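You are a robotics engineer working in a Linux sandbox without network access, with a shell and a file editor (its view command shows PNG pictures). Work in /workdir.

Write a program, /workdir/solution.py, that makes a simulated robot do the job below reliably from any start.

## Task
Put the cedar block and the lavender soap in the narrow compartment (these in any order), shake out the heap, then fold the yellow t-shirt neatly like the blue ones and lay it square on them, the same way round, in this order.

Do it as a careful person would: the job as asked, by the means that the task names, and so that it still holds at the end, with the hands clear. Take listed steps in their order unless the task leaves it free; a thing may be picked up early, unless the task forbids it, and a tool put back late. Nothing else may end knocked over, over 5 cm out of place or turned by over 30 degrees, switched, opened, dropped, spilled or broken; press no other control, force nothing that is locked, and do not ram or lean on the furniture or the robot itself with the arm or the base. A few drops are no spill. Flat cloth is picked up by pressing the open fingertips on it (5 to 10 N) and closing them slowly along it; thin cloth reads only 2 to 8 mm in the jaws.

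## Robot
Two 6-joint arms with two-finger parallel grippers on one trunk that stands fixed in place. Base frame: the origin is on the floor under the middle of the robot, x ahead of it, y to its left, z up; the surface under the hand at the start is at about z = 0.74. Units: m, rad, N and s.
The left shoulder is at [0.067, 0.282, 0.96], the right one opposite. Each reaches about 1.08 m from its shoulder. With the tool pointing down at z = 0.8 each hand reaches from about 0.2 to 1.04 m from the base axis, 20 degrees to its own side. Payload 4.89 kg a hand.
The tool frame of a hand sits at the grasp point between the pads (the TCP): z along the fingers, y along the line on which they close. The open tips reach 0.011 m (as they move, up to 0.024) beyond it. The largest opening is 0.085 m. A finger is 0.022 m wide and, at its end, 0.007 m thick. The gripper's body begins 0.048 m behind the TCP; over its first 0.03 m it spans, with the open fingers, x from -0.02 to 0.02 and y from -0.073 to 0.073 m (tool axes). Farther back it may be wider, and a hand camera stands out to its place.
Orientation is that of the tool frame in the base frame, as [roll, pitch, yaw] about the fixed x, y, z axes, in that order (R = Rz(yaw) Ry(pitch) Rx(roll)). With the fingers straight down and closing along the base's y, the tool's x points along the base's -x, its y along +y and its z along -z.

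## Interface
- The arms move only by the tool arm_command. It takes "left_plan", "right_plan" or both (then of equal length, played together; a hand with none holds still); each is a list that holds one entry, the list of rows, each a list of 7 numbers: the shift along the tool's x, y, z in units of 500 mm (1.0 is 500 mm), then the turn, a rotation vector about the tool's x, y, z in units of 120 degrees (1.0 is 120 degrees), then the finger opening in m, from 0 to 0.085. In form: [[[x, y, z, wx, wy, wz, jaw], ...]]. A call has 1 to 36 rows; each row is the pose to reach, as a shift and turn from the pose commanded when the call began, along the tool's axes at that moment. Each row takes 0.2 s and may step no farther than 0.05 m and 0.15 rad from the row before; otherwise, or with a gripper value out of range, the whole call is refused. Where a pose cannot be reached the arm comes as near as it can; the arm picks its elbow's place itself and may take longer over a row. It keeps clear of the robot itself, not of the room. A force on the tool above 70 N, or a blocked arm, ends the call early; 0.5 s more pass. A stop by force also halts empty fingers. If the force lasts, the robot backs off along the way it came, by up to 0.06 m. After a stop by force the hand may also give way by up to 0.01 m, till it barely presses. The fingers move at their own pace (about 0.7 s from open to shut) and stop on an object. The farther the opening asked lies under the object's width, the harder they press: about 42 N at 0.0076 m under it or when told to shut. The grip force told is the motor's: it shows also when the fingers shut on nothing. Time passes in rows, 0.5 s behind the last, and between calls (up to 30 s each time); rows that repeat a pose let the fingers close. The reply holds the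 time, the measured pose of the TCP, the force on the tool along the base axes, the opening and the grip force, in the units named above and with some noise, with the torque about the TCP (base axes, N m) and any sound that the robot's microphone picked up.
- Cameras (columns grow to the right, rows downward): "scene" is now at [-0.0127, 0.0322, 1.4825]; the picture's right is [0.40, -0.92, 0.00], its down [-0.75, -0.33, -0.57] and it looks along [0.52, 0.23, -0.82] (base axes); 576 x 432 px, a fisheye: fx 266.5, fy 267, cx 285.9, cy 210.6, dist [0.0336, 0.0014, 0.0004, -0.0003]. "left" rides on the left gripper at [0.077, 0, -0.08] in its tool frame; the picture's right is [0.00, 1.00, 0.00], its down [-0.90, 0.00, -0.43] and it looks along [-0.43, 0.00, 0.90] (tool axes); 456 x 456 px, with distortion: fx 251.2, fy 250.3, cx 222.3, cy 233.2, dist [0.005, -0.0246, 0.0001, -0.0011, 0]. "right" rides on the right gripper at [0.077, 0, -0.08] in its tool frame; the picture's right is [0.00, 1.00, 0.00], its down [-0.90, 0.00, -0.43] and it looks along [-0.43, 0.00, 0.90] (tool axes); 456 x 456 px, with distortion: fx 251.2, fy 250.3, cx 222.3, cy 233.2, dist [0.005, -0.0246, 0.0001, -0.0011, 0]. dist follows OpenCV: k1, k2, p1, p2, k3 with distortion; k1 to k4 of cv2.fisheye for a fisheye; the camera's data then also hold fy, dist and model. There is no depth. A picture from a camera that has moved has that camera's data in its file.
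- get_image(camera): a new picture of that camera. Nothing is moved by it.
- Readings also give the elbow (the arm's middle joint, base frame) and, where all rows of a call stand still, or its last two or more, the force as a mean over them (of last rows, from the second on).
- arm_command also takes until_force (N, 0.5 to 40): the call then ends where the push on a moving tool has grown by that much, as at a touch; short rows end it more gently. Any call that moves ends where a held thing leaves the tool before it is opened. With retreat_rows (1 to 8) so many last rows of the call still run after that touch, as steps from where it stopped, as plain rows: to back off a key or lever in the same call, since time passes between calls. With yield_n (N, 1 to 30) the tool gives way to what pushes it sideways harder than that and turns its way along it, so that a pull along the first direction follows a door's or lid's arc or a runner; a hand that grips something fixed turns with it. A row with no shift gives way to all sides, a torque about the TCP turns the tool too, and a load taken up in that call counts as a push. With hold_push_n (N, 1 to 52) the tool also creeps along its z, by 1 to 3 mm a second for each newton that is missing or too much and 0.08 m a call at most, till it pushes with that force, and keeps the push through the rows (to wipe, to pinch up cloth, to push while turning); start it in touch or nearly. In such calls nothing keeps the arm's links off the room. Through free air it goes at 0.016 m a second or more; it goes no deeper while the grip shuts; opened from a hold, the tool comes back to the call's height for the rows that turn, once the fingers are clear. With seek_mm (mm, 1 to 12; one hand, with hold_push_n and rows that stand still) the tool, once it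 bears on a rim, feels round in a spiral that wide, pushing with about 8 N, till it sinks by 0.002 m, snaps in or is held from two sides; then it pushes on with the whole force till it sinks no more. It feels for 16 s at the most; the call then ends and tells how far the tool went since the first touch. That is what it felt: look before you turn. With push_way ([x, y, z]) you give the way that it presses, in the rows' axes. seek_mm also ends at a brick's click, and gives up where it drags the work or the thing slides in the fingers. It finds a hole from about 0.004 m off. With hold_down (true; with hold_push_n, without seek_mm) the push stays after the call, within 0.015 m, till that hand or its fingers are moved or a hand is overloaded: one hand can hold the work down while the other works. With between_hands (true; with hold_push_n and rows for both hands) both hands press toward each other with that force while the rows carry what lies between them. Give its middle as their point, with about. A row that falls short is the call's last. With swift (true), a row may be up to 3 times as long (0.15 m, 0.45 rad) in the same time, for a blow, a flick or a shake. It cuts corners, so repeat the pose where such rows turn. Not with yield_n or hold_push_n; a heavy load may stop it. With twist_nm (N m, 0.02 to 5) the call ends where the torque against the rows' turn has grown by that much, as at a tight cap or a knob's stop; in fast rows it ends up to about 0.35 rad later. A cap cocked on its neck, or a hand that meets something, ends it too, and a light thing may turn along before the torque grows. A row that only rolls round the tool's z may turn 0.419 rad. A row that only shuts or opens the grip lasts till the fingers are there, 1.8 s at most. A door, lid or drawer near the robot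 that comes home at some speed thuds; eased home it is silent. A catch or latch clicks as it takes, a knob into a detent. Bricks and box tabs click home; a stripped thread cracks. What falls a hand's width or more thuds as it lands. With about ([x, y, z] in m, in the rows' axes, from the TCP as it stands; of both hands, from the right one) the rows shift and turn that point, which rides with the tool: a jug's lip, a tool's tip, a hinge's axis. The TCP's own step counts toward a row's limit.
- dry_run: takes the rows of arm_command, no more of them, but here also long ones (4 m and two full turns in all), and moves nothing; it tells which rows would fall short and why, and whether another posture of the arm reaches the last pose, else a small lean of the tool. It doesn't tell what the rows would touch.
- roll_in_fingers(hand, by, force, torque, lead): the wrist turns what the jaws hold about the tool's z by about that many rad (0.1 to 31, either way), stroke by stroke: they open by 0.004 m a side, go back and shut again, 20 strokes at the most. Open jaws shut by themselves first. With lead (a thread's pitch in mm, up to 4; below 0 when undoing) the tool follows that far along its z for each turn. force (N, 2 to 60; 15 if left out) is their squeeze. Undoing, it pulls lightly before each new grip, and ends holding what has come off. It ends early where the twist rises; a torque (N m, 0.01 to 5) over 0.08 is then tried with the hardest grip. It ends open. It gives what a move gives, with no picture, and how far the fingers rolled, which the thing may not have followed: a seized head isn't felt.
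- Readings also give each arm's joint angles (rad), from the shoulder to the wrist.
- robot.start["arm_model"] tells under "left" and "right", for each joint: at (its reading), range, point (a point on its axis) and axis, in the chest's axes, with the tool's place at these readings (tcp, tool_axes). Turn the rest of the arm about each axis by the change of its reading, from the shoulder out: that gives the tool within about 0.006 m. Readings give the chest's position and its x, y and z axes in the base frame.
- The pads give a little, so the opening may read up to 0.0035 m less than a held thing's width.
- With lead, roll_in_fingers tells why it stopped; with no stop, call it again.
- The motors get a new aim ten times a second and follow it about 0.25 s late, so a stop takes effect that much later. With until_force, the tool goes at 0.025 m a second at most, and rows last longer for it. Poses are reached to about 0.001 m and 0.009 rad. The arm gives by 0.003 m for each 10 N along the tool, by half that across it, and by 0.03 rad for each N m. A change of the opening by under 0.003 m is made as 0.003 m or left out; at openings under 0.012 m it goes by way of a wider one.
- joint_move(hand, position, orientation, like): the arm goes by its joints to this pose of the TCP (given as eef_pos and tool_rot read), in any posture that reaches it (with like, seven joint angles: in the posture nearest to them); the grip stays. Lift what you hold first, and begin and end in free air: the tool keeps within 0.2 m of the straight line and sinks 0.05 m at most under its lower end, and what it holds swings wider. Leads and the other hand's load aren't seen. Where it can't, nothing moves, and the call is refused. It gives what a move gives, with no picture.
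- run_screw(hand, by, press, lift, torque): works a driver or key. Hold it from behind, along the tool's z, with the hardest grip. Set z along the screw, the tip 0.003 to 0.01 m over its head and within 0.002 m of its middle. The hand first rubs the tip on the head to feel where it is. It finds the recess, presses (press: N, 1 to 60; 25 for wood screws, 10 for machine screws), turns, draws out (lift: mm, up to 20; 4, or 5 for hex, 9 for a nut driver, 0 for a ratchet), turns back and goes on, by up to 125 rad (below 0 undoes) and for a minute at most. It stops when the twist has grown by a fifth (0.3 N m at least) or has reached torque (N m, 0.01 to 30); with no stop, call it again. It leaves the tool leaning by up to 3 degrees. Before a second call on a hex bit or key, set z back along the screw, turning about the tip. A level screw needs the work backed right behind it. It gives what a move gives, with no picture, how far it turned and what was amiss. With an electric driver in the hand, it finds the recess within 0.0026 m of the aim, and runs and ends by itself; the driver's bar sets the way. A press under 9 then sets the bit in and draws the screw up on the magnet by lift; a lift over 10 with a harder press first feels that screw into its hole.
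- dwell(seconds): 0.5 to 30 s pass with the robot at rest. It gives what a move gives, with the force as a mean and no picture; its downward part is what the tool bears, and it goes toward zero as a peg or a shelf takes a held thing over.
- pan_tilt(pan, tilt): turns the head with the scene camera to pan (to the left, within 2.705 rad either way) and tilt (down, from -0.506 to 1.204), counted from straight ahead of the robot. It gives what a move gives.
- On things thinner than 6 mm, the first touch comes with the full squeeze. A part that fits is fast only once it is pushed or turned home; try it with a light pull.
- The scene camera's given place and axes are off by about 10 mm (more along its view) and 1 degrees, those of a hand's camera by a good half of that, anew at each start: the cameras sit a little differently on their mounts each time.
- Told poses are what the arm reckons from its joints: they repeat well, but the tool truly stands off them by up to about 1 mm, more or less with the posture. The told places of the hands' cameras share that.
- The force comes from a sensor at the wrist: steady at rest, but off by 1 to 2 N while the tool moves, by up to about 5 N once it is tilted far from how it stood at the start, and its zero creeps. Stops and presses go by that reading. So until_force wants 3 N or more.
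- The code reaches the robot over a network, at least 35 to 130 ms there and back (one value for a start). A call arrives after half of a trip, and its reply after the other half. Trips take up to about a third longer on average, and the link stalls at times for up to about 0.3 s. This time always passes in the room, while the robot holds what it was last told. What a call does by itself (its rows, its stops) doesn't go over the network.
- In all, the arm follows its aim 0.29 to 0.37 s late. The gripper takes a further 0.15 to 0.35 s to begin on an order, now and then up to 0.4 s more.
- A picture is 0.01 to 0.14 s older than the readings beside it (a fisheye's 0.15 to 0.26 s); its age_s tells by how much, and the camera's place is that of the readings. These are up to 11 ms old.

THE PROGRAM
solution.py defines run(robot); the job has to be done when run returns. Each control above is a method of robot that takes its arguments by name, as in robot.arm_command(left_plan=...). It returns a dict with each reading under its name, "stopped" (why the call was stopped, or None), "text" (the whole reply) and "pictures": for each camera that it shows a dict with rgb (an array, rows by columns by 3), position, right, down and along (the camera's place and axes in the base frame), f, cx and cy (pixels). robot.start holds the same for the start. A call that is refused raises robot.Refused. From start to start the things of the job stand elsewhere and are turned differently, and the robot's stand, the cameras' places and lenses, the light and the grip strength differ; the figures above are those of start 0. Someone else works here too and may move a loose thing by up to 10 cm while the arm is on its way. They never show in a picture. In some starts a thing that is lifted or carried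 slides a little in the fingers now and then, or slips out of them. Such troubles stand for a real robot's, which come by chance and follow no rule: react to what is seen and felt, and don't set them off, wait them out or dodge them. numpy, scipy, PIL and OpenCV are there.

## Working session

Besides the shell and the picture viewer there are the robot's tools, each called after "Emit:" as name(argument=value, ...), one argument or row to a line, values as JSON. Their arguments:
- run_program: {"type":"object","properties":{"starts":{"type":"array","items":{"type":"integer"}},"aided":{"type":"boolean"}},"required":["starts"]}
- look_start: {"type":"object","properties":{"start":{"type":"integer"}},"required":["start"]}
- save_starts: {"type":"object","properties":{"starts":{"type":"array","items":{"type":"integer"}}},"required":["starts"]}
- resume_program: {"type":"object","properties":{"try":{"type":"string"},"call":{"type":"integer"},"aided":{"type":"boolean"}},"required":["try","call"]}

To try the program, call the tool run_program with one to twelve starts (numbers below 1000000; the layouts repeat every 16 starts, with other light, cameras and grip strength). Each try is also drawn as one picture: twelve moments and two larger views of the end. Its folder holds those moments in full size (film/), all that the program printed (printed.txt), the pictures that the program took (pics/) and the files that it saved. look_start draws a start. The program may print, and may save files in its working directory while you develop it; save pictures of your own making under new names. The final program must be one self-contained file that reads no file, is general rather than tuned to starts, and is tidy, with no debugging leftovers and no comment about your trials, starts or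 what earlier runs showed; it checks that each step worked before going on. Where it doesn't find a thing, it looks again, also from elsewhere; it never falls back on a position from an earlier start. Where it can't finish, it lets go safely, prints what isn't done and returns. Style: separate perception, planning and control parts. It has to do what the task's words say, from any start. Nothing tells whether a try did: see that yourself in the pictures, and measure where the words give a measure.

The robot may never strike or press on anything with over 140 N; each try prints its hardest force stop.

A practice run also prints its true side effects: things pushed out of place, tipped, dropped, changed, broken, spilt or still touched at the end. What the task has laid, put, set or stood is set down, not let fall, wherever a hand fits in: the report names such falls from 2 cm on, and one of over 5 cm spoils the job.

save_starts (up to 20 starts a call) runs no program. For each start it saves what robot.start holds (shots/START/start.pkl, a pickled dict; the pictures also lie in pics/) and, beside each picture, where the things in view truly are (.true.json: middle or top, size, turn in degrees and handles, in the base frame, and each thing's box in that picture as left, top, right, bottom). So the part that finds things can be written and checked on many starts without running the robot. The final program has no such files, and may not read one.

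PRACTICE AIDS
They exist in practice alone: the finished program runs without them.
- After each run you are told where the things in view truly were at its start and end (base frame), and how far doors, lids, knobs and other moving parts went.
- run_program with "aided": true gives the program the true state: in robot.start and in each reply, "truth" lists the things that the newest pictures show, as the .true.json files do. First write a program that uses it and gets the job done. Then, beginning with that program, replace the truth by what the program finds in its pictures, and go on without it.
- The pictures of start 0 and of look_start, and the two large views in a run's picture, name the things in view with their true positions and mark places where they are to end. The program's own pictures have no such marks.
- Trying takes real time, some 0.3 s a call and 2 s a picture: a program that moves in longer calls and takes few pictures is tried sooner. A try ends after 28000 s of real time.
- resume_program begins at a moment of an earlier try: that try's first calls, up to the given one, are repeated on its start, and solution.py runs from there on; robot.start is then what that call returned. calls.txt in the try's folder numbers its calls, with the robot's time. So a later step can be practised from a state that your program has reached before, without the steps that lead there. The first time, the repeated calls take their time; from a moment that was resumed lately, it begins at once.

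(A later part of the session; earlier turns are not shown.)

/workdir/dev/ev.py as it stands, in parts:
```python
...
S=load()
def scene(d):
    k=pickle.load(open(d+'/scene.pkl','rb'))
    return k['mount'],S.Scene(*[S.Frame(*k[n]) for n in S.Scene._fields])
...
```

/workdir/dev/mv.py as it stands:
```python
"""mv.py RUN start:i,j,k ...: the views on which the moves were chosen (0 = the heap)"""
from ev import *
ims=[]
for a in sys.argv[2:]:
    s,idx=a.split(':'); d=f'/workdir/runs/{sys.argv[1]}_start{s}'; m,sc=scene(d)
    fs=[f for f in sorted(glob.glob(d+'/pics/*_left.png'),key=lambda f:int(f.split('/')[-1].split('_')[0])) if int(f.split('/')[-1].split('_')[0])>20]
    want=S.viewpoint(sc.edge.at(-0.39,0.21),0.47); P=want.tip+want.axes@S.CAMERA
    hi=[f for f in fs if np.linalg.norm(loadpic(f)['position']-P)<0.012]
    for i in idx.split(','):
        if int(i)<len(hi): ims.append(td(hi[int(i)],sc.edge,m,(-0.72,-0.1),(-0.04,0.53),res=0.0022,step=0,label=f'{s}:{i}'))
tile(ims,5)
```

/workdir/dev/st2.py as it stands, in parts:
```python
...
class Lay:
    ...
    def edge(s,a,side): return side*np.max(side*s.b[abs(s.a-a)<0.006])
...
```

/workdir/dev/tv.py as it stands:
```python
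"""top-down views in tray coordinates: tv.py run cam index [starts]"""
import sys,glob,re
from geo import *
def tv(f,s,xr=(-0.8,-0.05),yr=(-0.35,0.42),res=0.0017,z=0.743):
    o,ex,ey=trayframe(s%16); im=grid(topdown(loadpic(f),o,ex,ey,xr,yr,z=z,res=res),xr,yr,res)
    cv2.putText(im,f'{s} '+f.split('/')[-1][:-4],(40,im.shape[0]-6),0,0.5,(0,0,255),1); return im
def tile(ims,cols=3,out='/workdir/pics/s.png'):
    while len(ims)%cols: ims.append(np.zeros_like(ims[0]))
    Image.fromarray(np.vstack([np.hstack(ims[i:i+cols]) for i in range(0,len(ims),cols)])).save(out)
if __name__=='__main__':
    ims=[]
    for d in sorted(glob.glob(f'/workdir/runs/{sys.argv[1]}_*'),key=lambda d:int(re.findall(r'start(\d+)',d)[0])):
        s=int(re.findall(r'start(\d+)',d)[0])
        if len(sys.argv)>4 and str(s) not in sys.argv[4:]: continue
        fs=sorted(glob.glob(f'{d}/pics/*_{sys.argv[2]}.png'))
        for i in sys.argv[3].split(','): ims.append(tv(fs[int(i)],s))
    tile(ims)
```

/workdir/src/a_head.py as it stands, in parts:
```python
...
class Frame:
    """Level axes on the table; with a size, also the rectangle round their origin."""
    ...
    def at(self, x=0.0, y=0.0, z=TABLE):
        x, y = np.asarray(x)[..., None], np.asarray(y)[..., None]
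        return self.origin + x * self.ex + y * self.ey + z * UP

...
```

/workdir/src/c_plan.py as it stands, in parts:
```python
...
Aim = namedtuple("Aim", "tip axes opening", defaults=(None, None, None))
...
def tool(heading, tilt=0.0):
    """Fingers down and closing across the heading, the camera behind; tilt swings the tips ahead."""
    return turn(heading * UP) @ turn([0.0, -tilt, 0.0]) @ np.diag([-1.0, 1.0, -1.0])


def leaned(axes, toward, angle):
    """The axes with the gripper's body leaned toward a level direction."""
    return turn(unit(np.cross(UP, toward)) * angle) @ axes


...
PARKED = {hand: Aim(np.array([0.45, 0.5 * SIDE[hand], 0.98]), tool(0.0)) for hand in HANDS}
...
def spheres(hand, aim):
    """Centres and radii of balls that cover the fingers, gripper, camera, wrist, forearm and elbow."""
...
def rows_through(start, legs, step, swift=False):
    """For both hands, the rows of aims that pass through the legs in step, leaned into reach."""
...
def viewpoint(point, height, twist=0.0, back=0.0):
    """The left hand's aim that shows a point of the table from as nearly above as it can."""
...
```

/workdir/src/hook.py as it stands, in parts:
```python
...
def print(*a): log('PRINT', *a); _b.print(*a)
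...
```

View /workdir/pics/s.png

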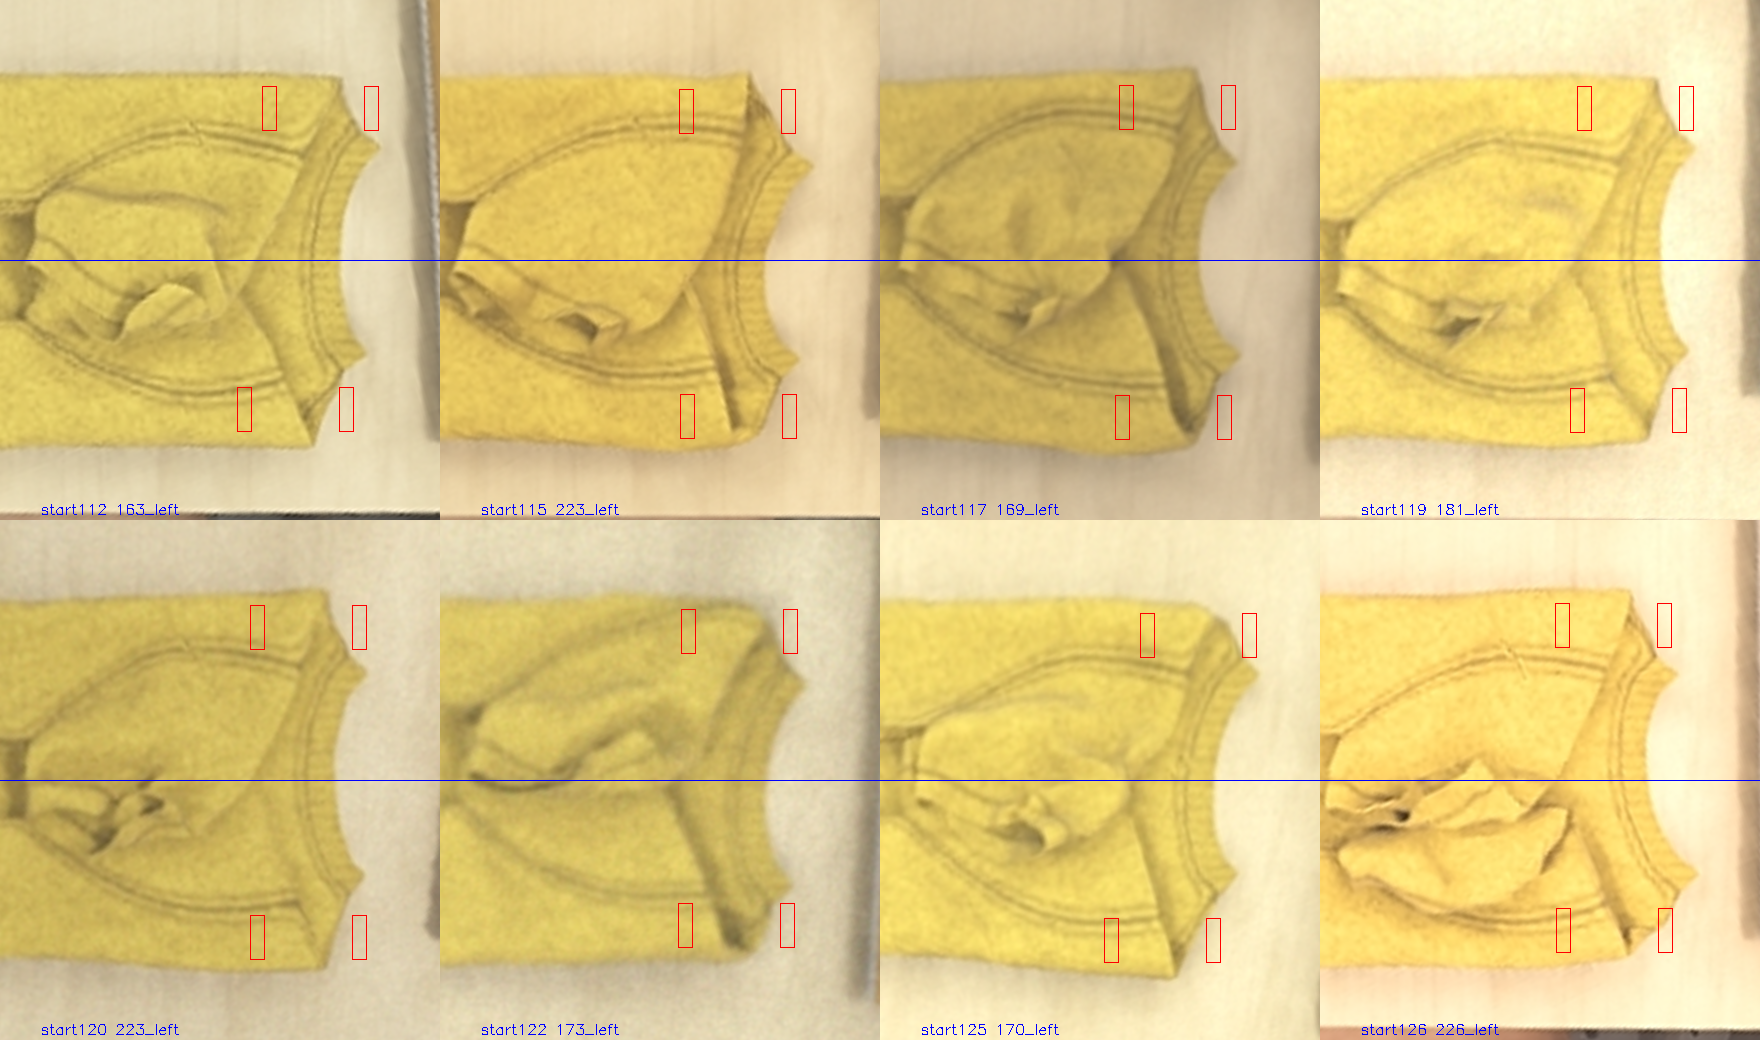

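```bash
cd /workdir/runs; for s in 112 114 115 116 117 118 119 120 122 125 126; do echo -n "$s: "; grep "MOVE" 018_start$s/log.txt | awk '{ if ($4>0.1) printf "%s(%s %s %s) ", $2,$8,$9,substr($15,1,1); else printf "%s ", $2}'; echo; done; cd ../dev; python mv.py 018 115:2,3,4,5,6 119:2,3,4,5,6 120:2,3,4,5,6 126:1,2,3,4,5,6,7,8 117:1,2
```

```text
112: ends side stroke(0.009 -0.006 T) None(-0.003 -0.011 T) 
114: ends side stroke(0.013 -0.002 T) None(-0.003 -0.011 T) 
115: ends side stroke(0.037 0.000 F) stroke(0.016 -0.008 F) stroke(0.013 -0.009 F) side(0.011 -0.009 F) stroke(0.023 -0.002 F) stroke(0.007 -0.010 F) stroke(0.007 -0.011 F) side(0.007 -0.012 F) None(0.005 -0.002 T) 
116: ends side stroke(0.024 -0.003 F) stroke(0.003 -0.006 F) None(-0.000 -0.007 T) 
117: ends ends side stroke(0.034 -0.000 T) None(-0.000 -0.008 T) 
118: ends side stroke(0.033 0.024 T) None(0.003 0.004 T) 
119: ends side stroke(0.030 0.001 F) stroke(0.012 -0.009 F) stroke(0.011 -0.009 F) side(0.009 -0.010 F) None(0.002 -0.008 T) 
120: ends side stroke(0.031 0.014 F) stroke(0.008 0.005 F) stroke(0.006 0.005 F) side(0.004 0.004 F) stroke(0.020 0.036 F) stroke(0.013 0.008 F) stroke(-0.003 0.006 F) side(-0.001 0.001 F) None(-0.004 -0.005 T) 
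122: ends ends side(0.096 0.060 F) stroke(0.046 0.021 T) None(0.008 0.001 T) 
125: ends side stroke(0.040 0.004 T) stroke(0.017 -0.006 T) None(0.004 -0.008 T) 
126: ends side ends side stroke(0.105 0.076 F) stroke(0.095 0.076 F) turn(0.079 0.030 F) side(0.038 0.023 F) None(0.004 0.001 T) 
```

View /workdir/pics/s.png

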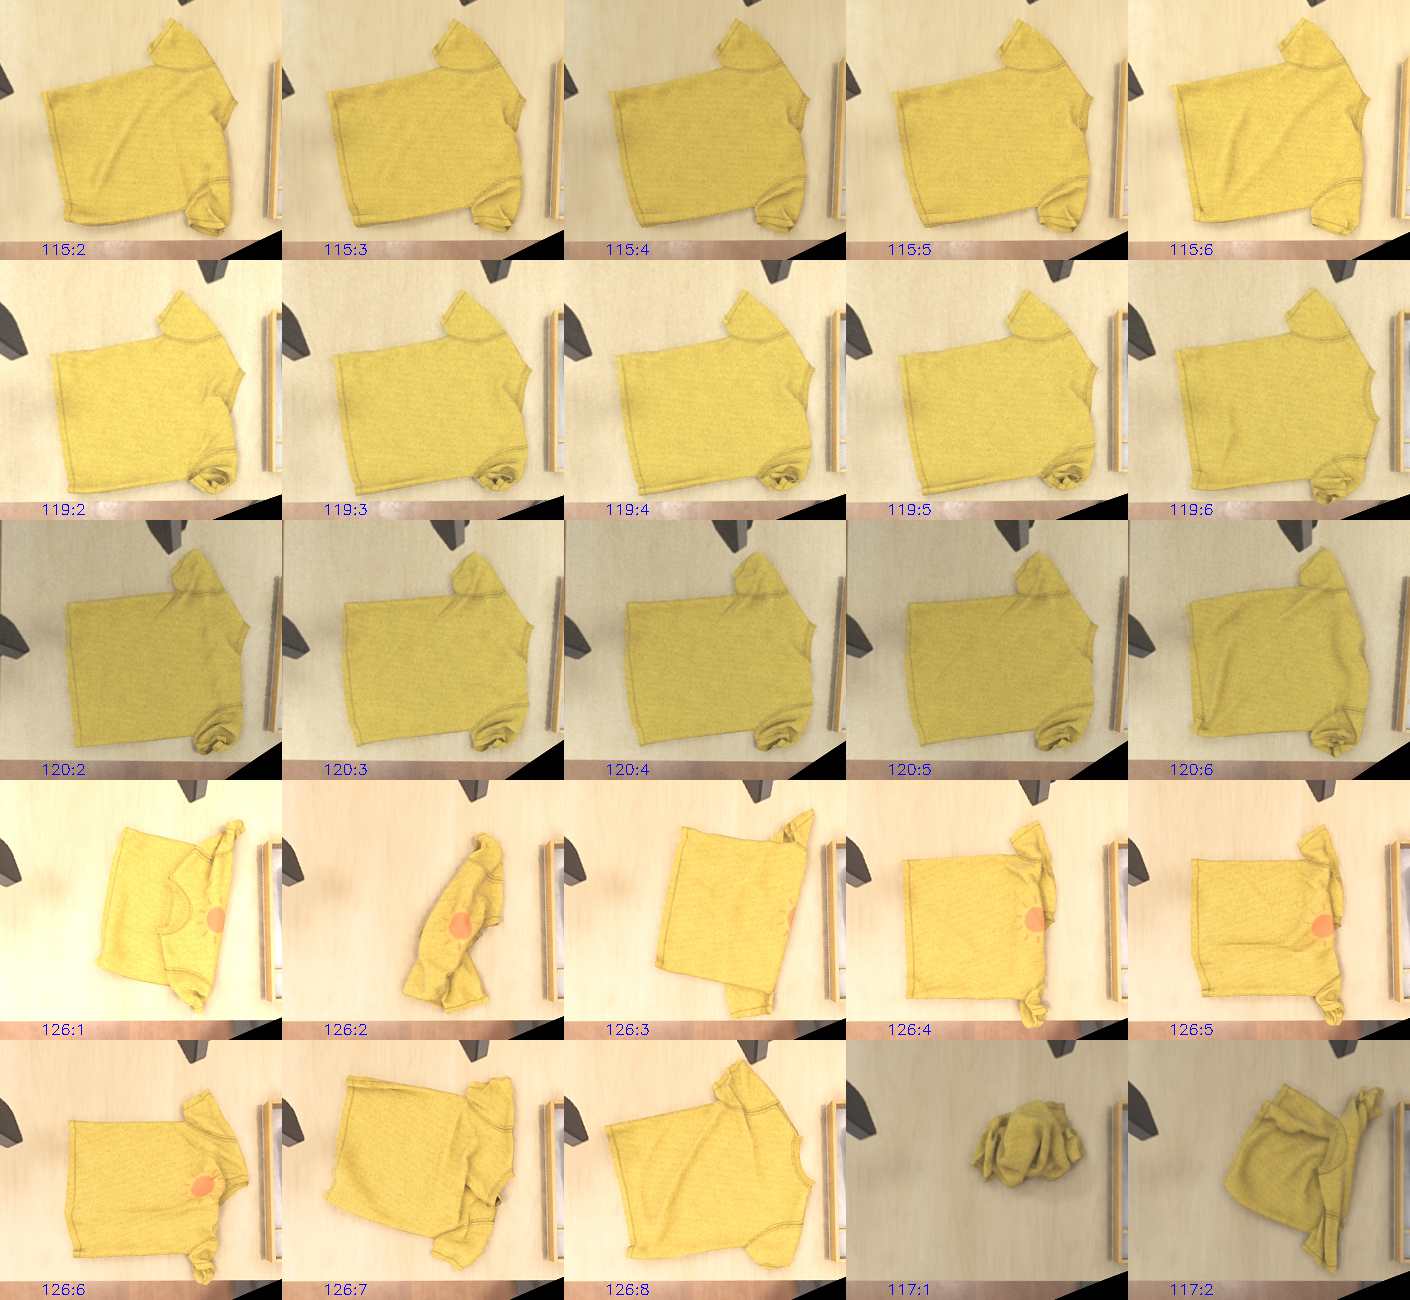

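```bash
cd /workdir/runs; grep -n "" 018_start114/calls.txt | sed -n '123,130p' | cut -c1-150; cd ../dev; python - <<'EOF'
from ev import *
import json
d='/workdir/runs/018_start114'; m,sc=scene(d)
fs=sorted(glob.glob(d+'/pics/*_right.png'),key=lambda f:int(f.split('/')[-1].split('_')[0]))
print([f.split('/')[-1] for f in fs][-8:])
fs=sorted(glob.glob(d+'/pics/*_left.png'),key=lambda f:int(f.split('/')[-1].split('_')[0]))
print([f.split('/')[-1] for f in fs][-10:])
fr=S.Frame((0,0),sc.edge.angle)
left=S.viewpoint(sc.edge.at(-0.29,0.23),0.36); print(left.tip)
for hd in (0,np.pi):
  right=S.Aim(np.array([0.574,0.048,0.858]),S.leaned(S.tool(sc.edge.angle+hd),-sc.edge.ey,0.6),0.04)
  rows=S.rows_through({'left':left,'right':right},[{'left':S.viewpoint(sc.pile.origin,0.37),'right':S.PARKED['right']}],0.044)
  print(len(rows))
  for r in rows[6:]:
    a,b=(S.spheres(h,r[h]) for h in S.HANDS); D=np.linalg.norm(a[0][:,None]-b[0],axis=2)-a[1][:,None]-b[1]
    print(np.round(r['left'].tip,3),np.round(r['right'].tip,3),round(D.min(),3),np.unravel_index(D.argmin(),D.shape))
EOF
```

```text
123:123 229.3 s get_image
124:124 232.9 s arm_command
125:125 233.0 s get_image
126:126 239.0 s arm_command
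127:127 240.4 s arm_command
128:128 242.9 s arm_command
129:129 244.5 s arm_command
130:130 251.6 s arm_command
['000_right.png']
['112_left.png', '124_left.png', '130_left.png', '142_left.png', '150_left.png', '152_left.png', '168_left.png', '172_left.png', '174_left.png', '176_left.png']
[ 0.69046816 -0.05519169  0.98322559]
19
[ 0.612 -0.13   0.988] [ 0.528 -0.154  0.903] 0.027 (np.int64(7), np.int64(6))
[ 0.601 -0.141  0.989] [ 0.522 -0.183  0.909] 0.011 (np.int64(0), np.int64(3))
[ 0.589 -0.151  0.989] [ 0.515 -0.212  0.916] -0.003 (np.int64(0), np.int64(3))
[ 0.578 -0.162  0.99 ] [ 0.509 -0.24   0.922] -0.012 (np.int64(0), np.int64(3))
[ 0.567 -0.173  0.991] [ 0.502 -0.269  0.929] -0.011 (np.int64(0), np.int64(3))
[ 0.556 -0.183  0.991] [ 0.496 -0.298  0.935] -0.0 (np.int64(0), np.int64(3))
[ 0.545 -0.194  0.992] [ 0.489 -0.327  0.941] 0.015 (np.int64(0), np.int64(3))
[ 0.533 -0.205  0.993] [ 0.483 -0.356  0.948] 0.029 (np.int64(1), np.int64(3))
[ 0.522 -0.215  0.993] [ 0.476 -0.385  0.954] 0.043 (np.int64(1), np.int64(3))
[ 0.511 -0.226  0.994] [ 0.47  -0.413  0.961] 0.058 (np.int64(1), np.int64(3))
[ 0.5   -0.237  0.995] [ 0.463 -0.442  0.967] 0.075 (np.int64(1), np.int64(3))
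[ 0.488 -0.247  0.996] [ 0.457 -0.471  0.974] 0.094 (np.int64(1), np.int64(3))
[ 0.477 -0.258  0.996] [ 0.45 -0.5   0.98] 0.113 (np.int64(8), np.int64(9))
14
[ 0.584 -0.157  0.99 ] [ 0.512 -0.226  0.919] 0.01 (np.int64(0), np.int64(4))
[ 0.569 -0.171  0.991] [ 0.503 -0.265  0.928] 0.004 (np.int64(1), np.int64(4))
[ 0.553 -0.186  0.992] [ 0.494 -0.304  0.936] 0.01 (np.int64(1), np.int64(4))
[ 0.538 -0.2    0.993] [ 0.485 -0.343  0.945] 0.027 (np.int64(1), np.int64(4))
[ 0.523 -0.215  0.993] [ 0.477 -0.383  0.954] 0.044 (np.int64(1), np.int64(3))
[ 0.508 -0.229  0.994] [ 0.468 -0.422  0.963] 0.063 (np.int64(1), np.int64(3))
[ 0.492 -0.244  0.995] [ 0.459 -0.461  0.971] 0.087 (np.int64(1), np.int64(3))
[ 0.477 -0.258  0.996] [ 0.45 -0.5   0.98] 0.113 (np.int64(8), np.int64(9))
```

View /workdir/runs/018_start113/film.png

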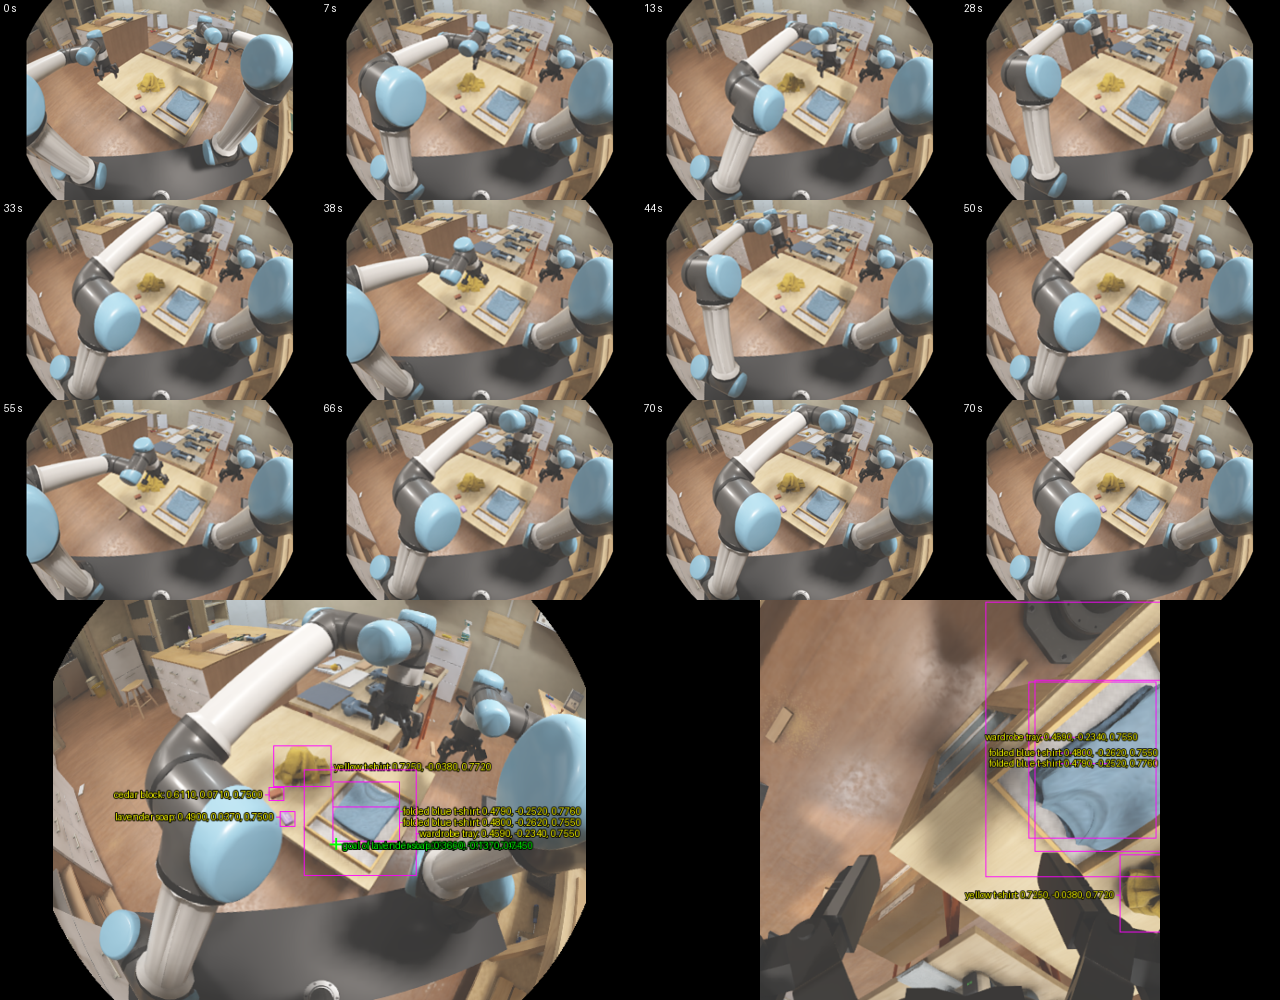

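```bash
cd /workdir/src; wc -l *; cat a_head.py; cat build.sh
```

```text
  100 a_head.py
  433 b_see.py
    2 build.sh
  549 c_plan.py
  158 d_ctl.py
  291 e_job.py
   89 hook.py
    2 variants.py
 1624 total
"""Stows two blocks in a tray, then shakes out a t-shirt, folds it and lays it on the pile.

The parts: geometry, perception (pictures to places), planning (places to hand poses),
control (hand poses to robot calls) and the job, which strings them together and checks each step.
Units are m, rad and N.
"""
import contextlib
import itertools
import math
from collections import namedtuple

import cv2
import numpy as np
from scipy.optimize import least_squares
from scipy.spatial.transform import Rotation

HANDS = ("left", "right")
UP = np.array([0.0, 0.0, 1.0])

TABLE = 0.74            # height of the table top
TRAY_FLOOR = 0.745
TRAY_RIM = 0.77
TRAY_WALL = 0.01        # thickness
PILE_TOP = 0.787
BLOCK_HEIGHT = 0.02
HALF_BODY = 0.16        # half the width of the t-shirt's body
SHIRT_LENGTH = 0.42     # from its hem to the tips of its neckline
TRIES = 4               # at each step


class Trouble(Exception):
    """A step cannot go on as planned."""


# ---------------------------------------------------------------------------------------------
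# Geometry
# ---------------------------------------------------------------------------------------------

def unit(vector):
    return np.asarray(vector, float) / np.linalg.norm(vector)


def wrap(angle, period=2 * np.pi):
    return (angle + period / 2) % period - period / 2


def level(heading):
    """The level unit vector with this heading."""
    return np.array([np.cos(heading), np.sin(heading), 0.0])


def heading_of(vector):
    return np.arctan2(vector[1], vector[0])


def at_height(point, z):
    return np.array([point[0], point[1], z])


def turn(vector):
    """The matrix of a rotation vector."""
    return Rotation.from_rotvec(vector).as_matrix()


def angle_between(axes, other):
    return np.arccos(np.clip((np.sum(axes * other) - 1) / 2, -1, 1))


class Frame:
    """Level axes on the table; with a size, also the rectangle round their origin."""

    def __init__(self, origin, angle, size=(0.0, 0.0)):
        self.origin = at_height(origin, 0.0)
        self.angle = wrap(angle)
        self.ex, self.ey = level(angle), level(angle + np.pi / 2)
        self.size = np.array(size, float)

    def at(self, x=0.0, y=0.0, z=TABLE):
        x, y = np.asarray(x)[..., None], np.asarray(y)[..., None]
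        return self.origin + x * self.ex + y * self.ey + z * UP

    def local(self, points):
        return (np.asarray(points)[..., :2] - self.origin[:2]) @ np.array([self.ex[:2], self.ey[:2]]).T

    def shifted(self, x, y, angle=0.0):
        return Frame(self.at(x, y), self.angle + angle, self.size)

    def distance(self, points):
        """Distance from the rectangle's outline, negative inside."""
        beyond = np.abs(self.local(points)) - self.size / 2
        return np.linalg.norm(np.maximum(beyond, 0), axis=-1) + np.minimum(beyond.max(axis=-1), 0)

    def corners(self):
        x, y = self.size / 2
        return self.at([-x, x, x, -x], [-y, -y, y, y])


BASE = Frame((0.0, 0.0), 0.0)


cd /workdir/src
if [ "$1" = final ]; then cat a_head.py b_see.py c_plan.py d_ctl.py e_job.py > ../solution.py; else cat a_head.py b_see.py c_plan.py d_ctl.py e_job.py hook.py variants.py > ../solution.py; fi
```

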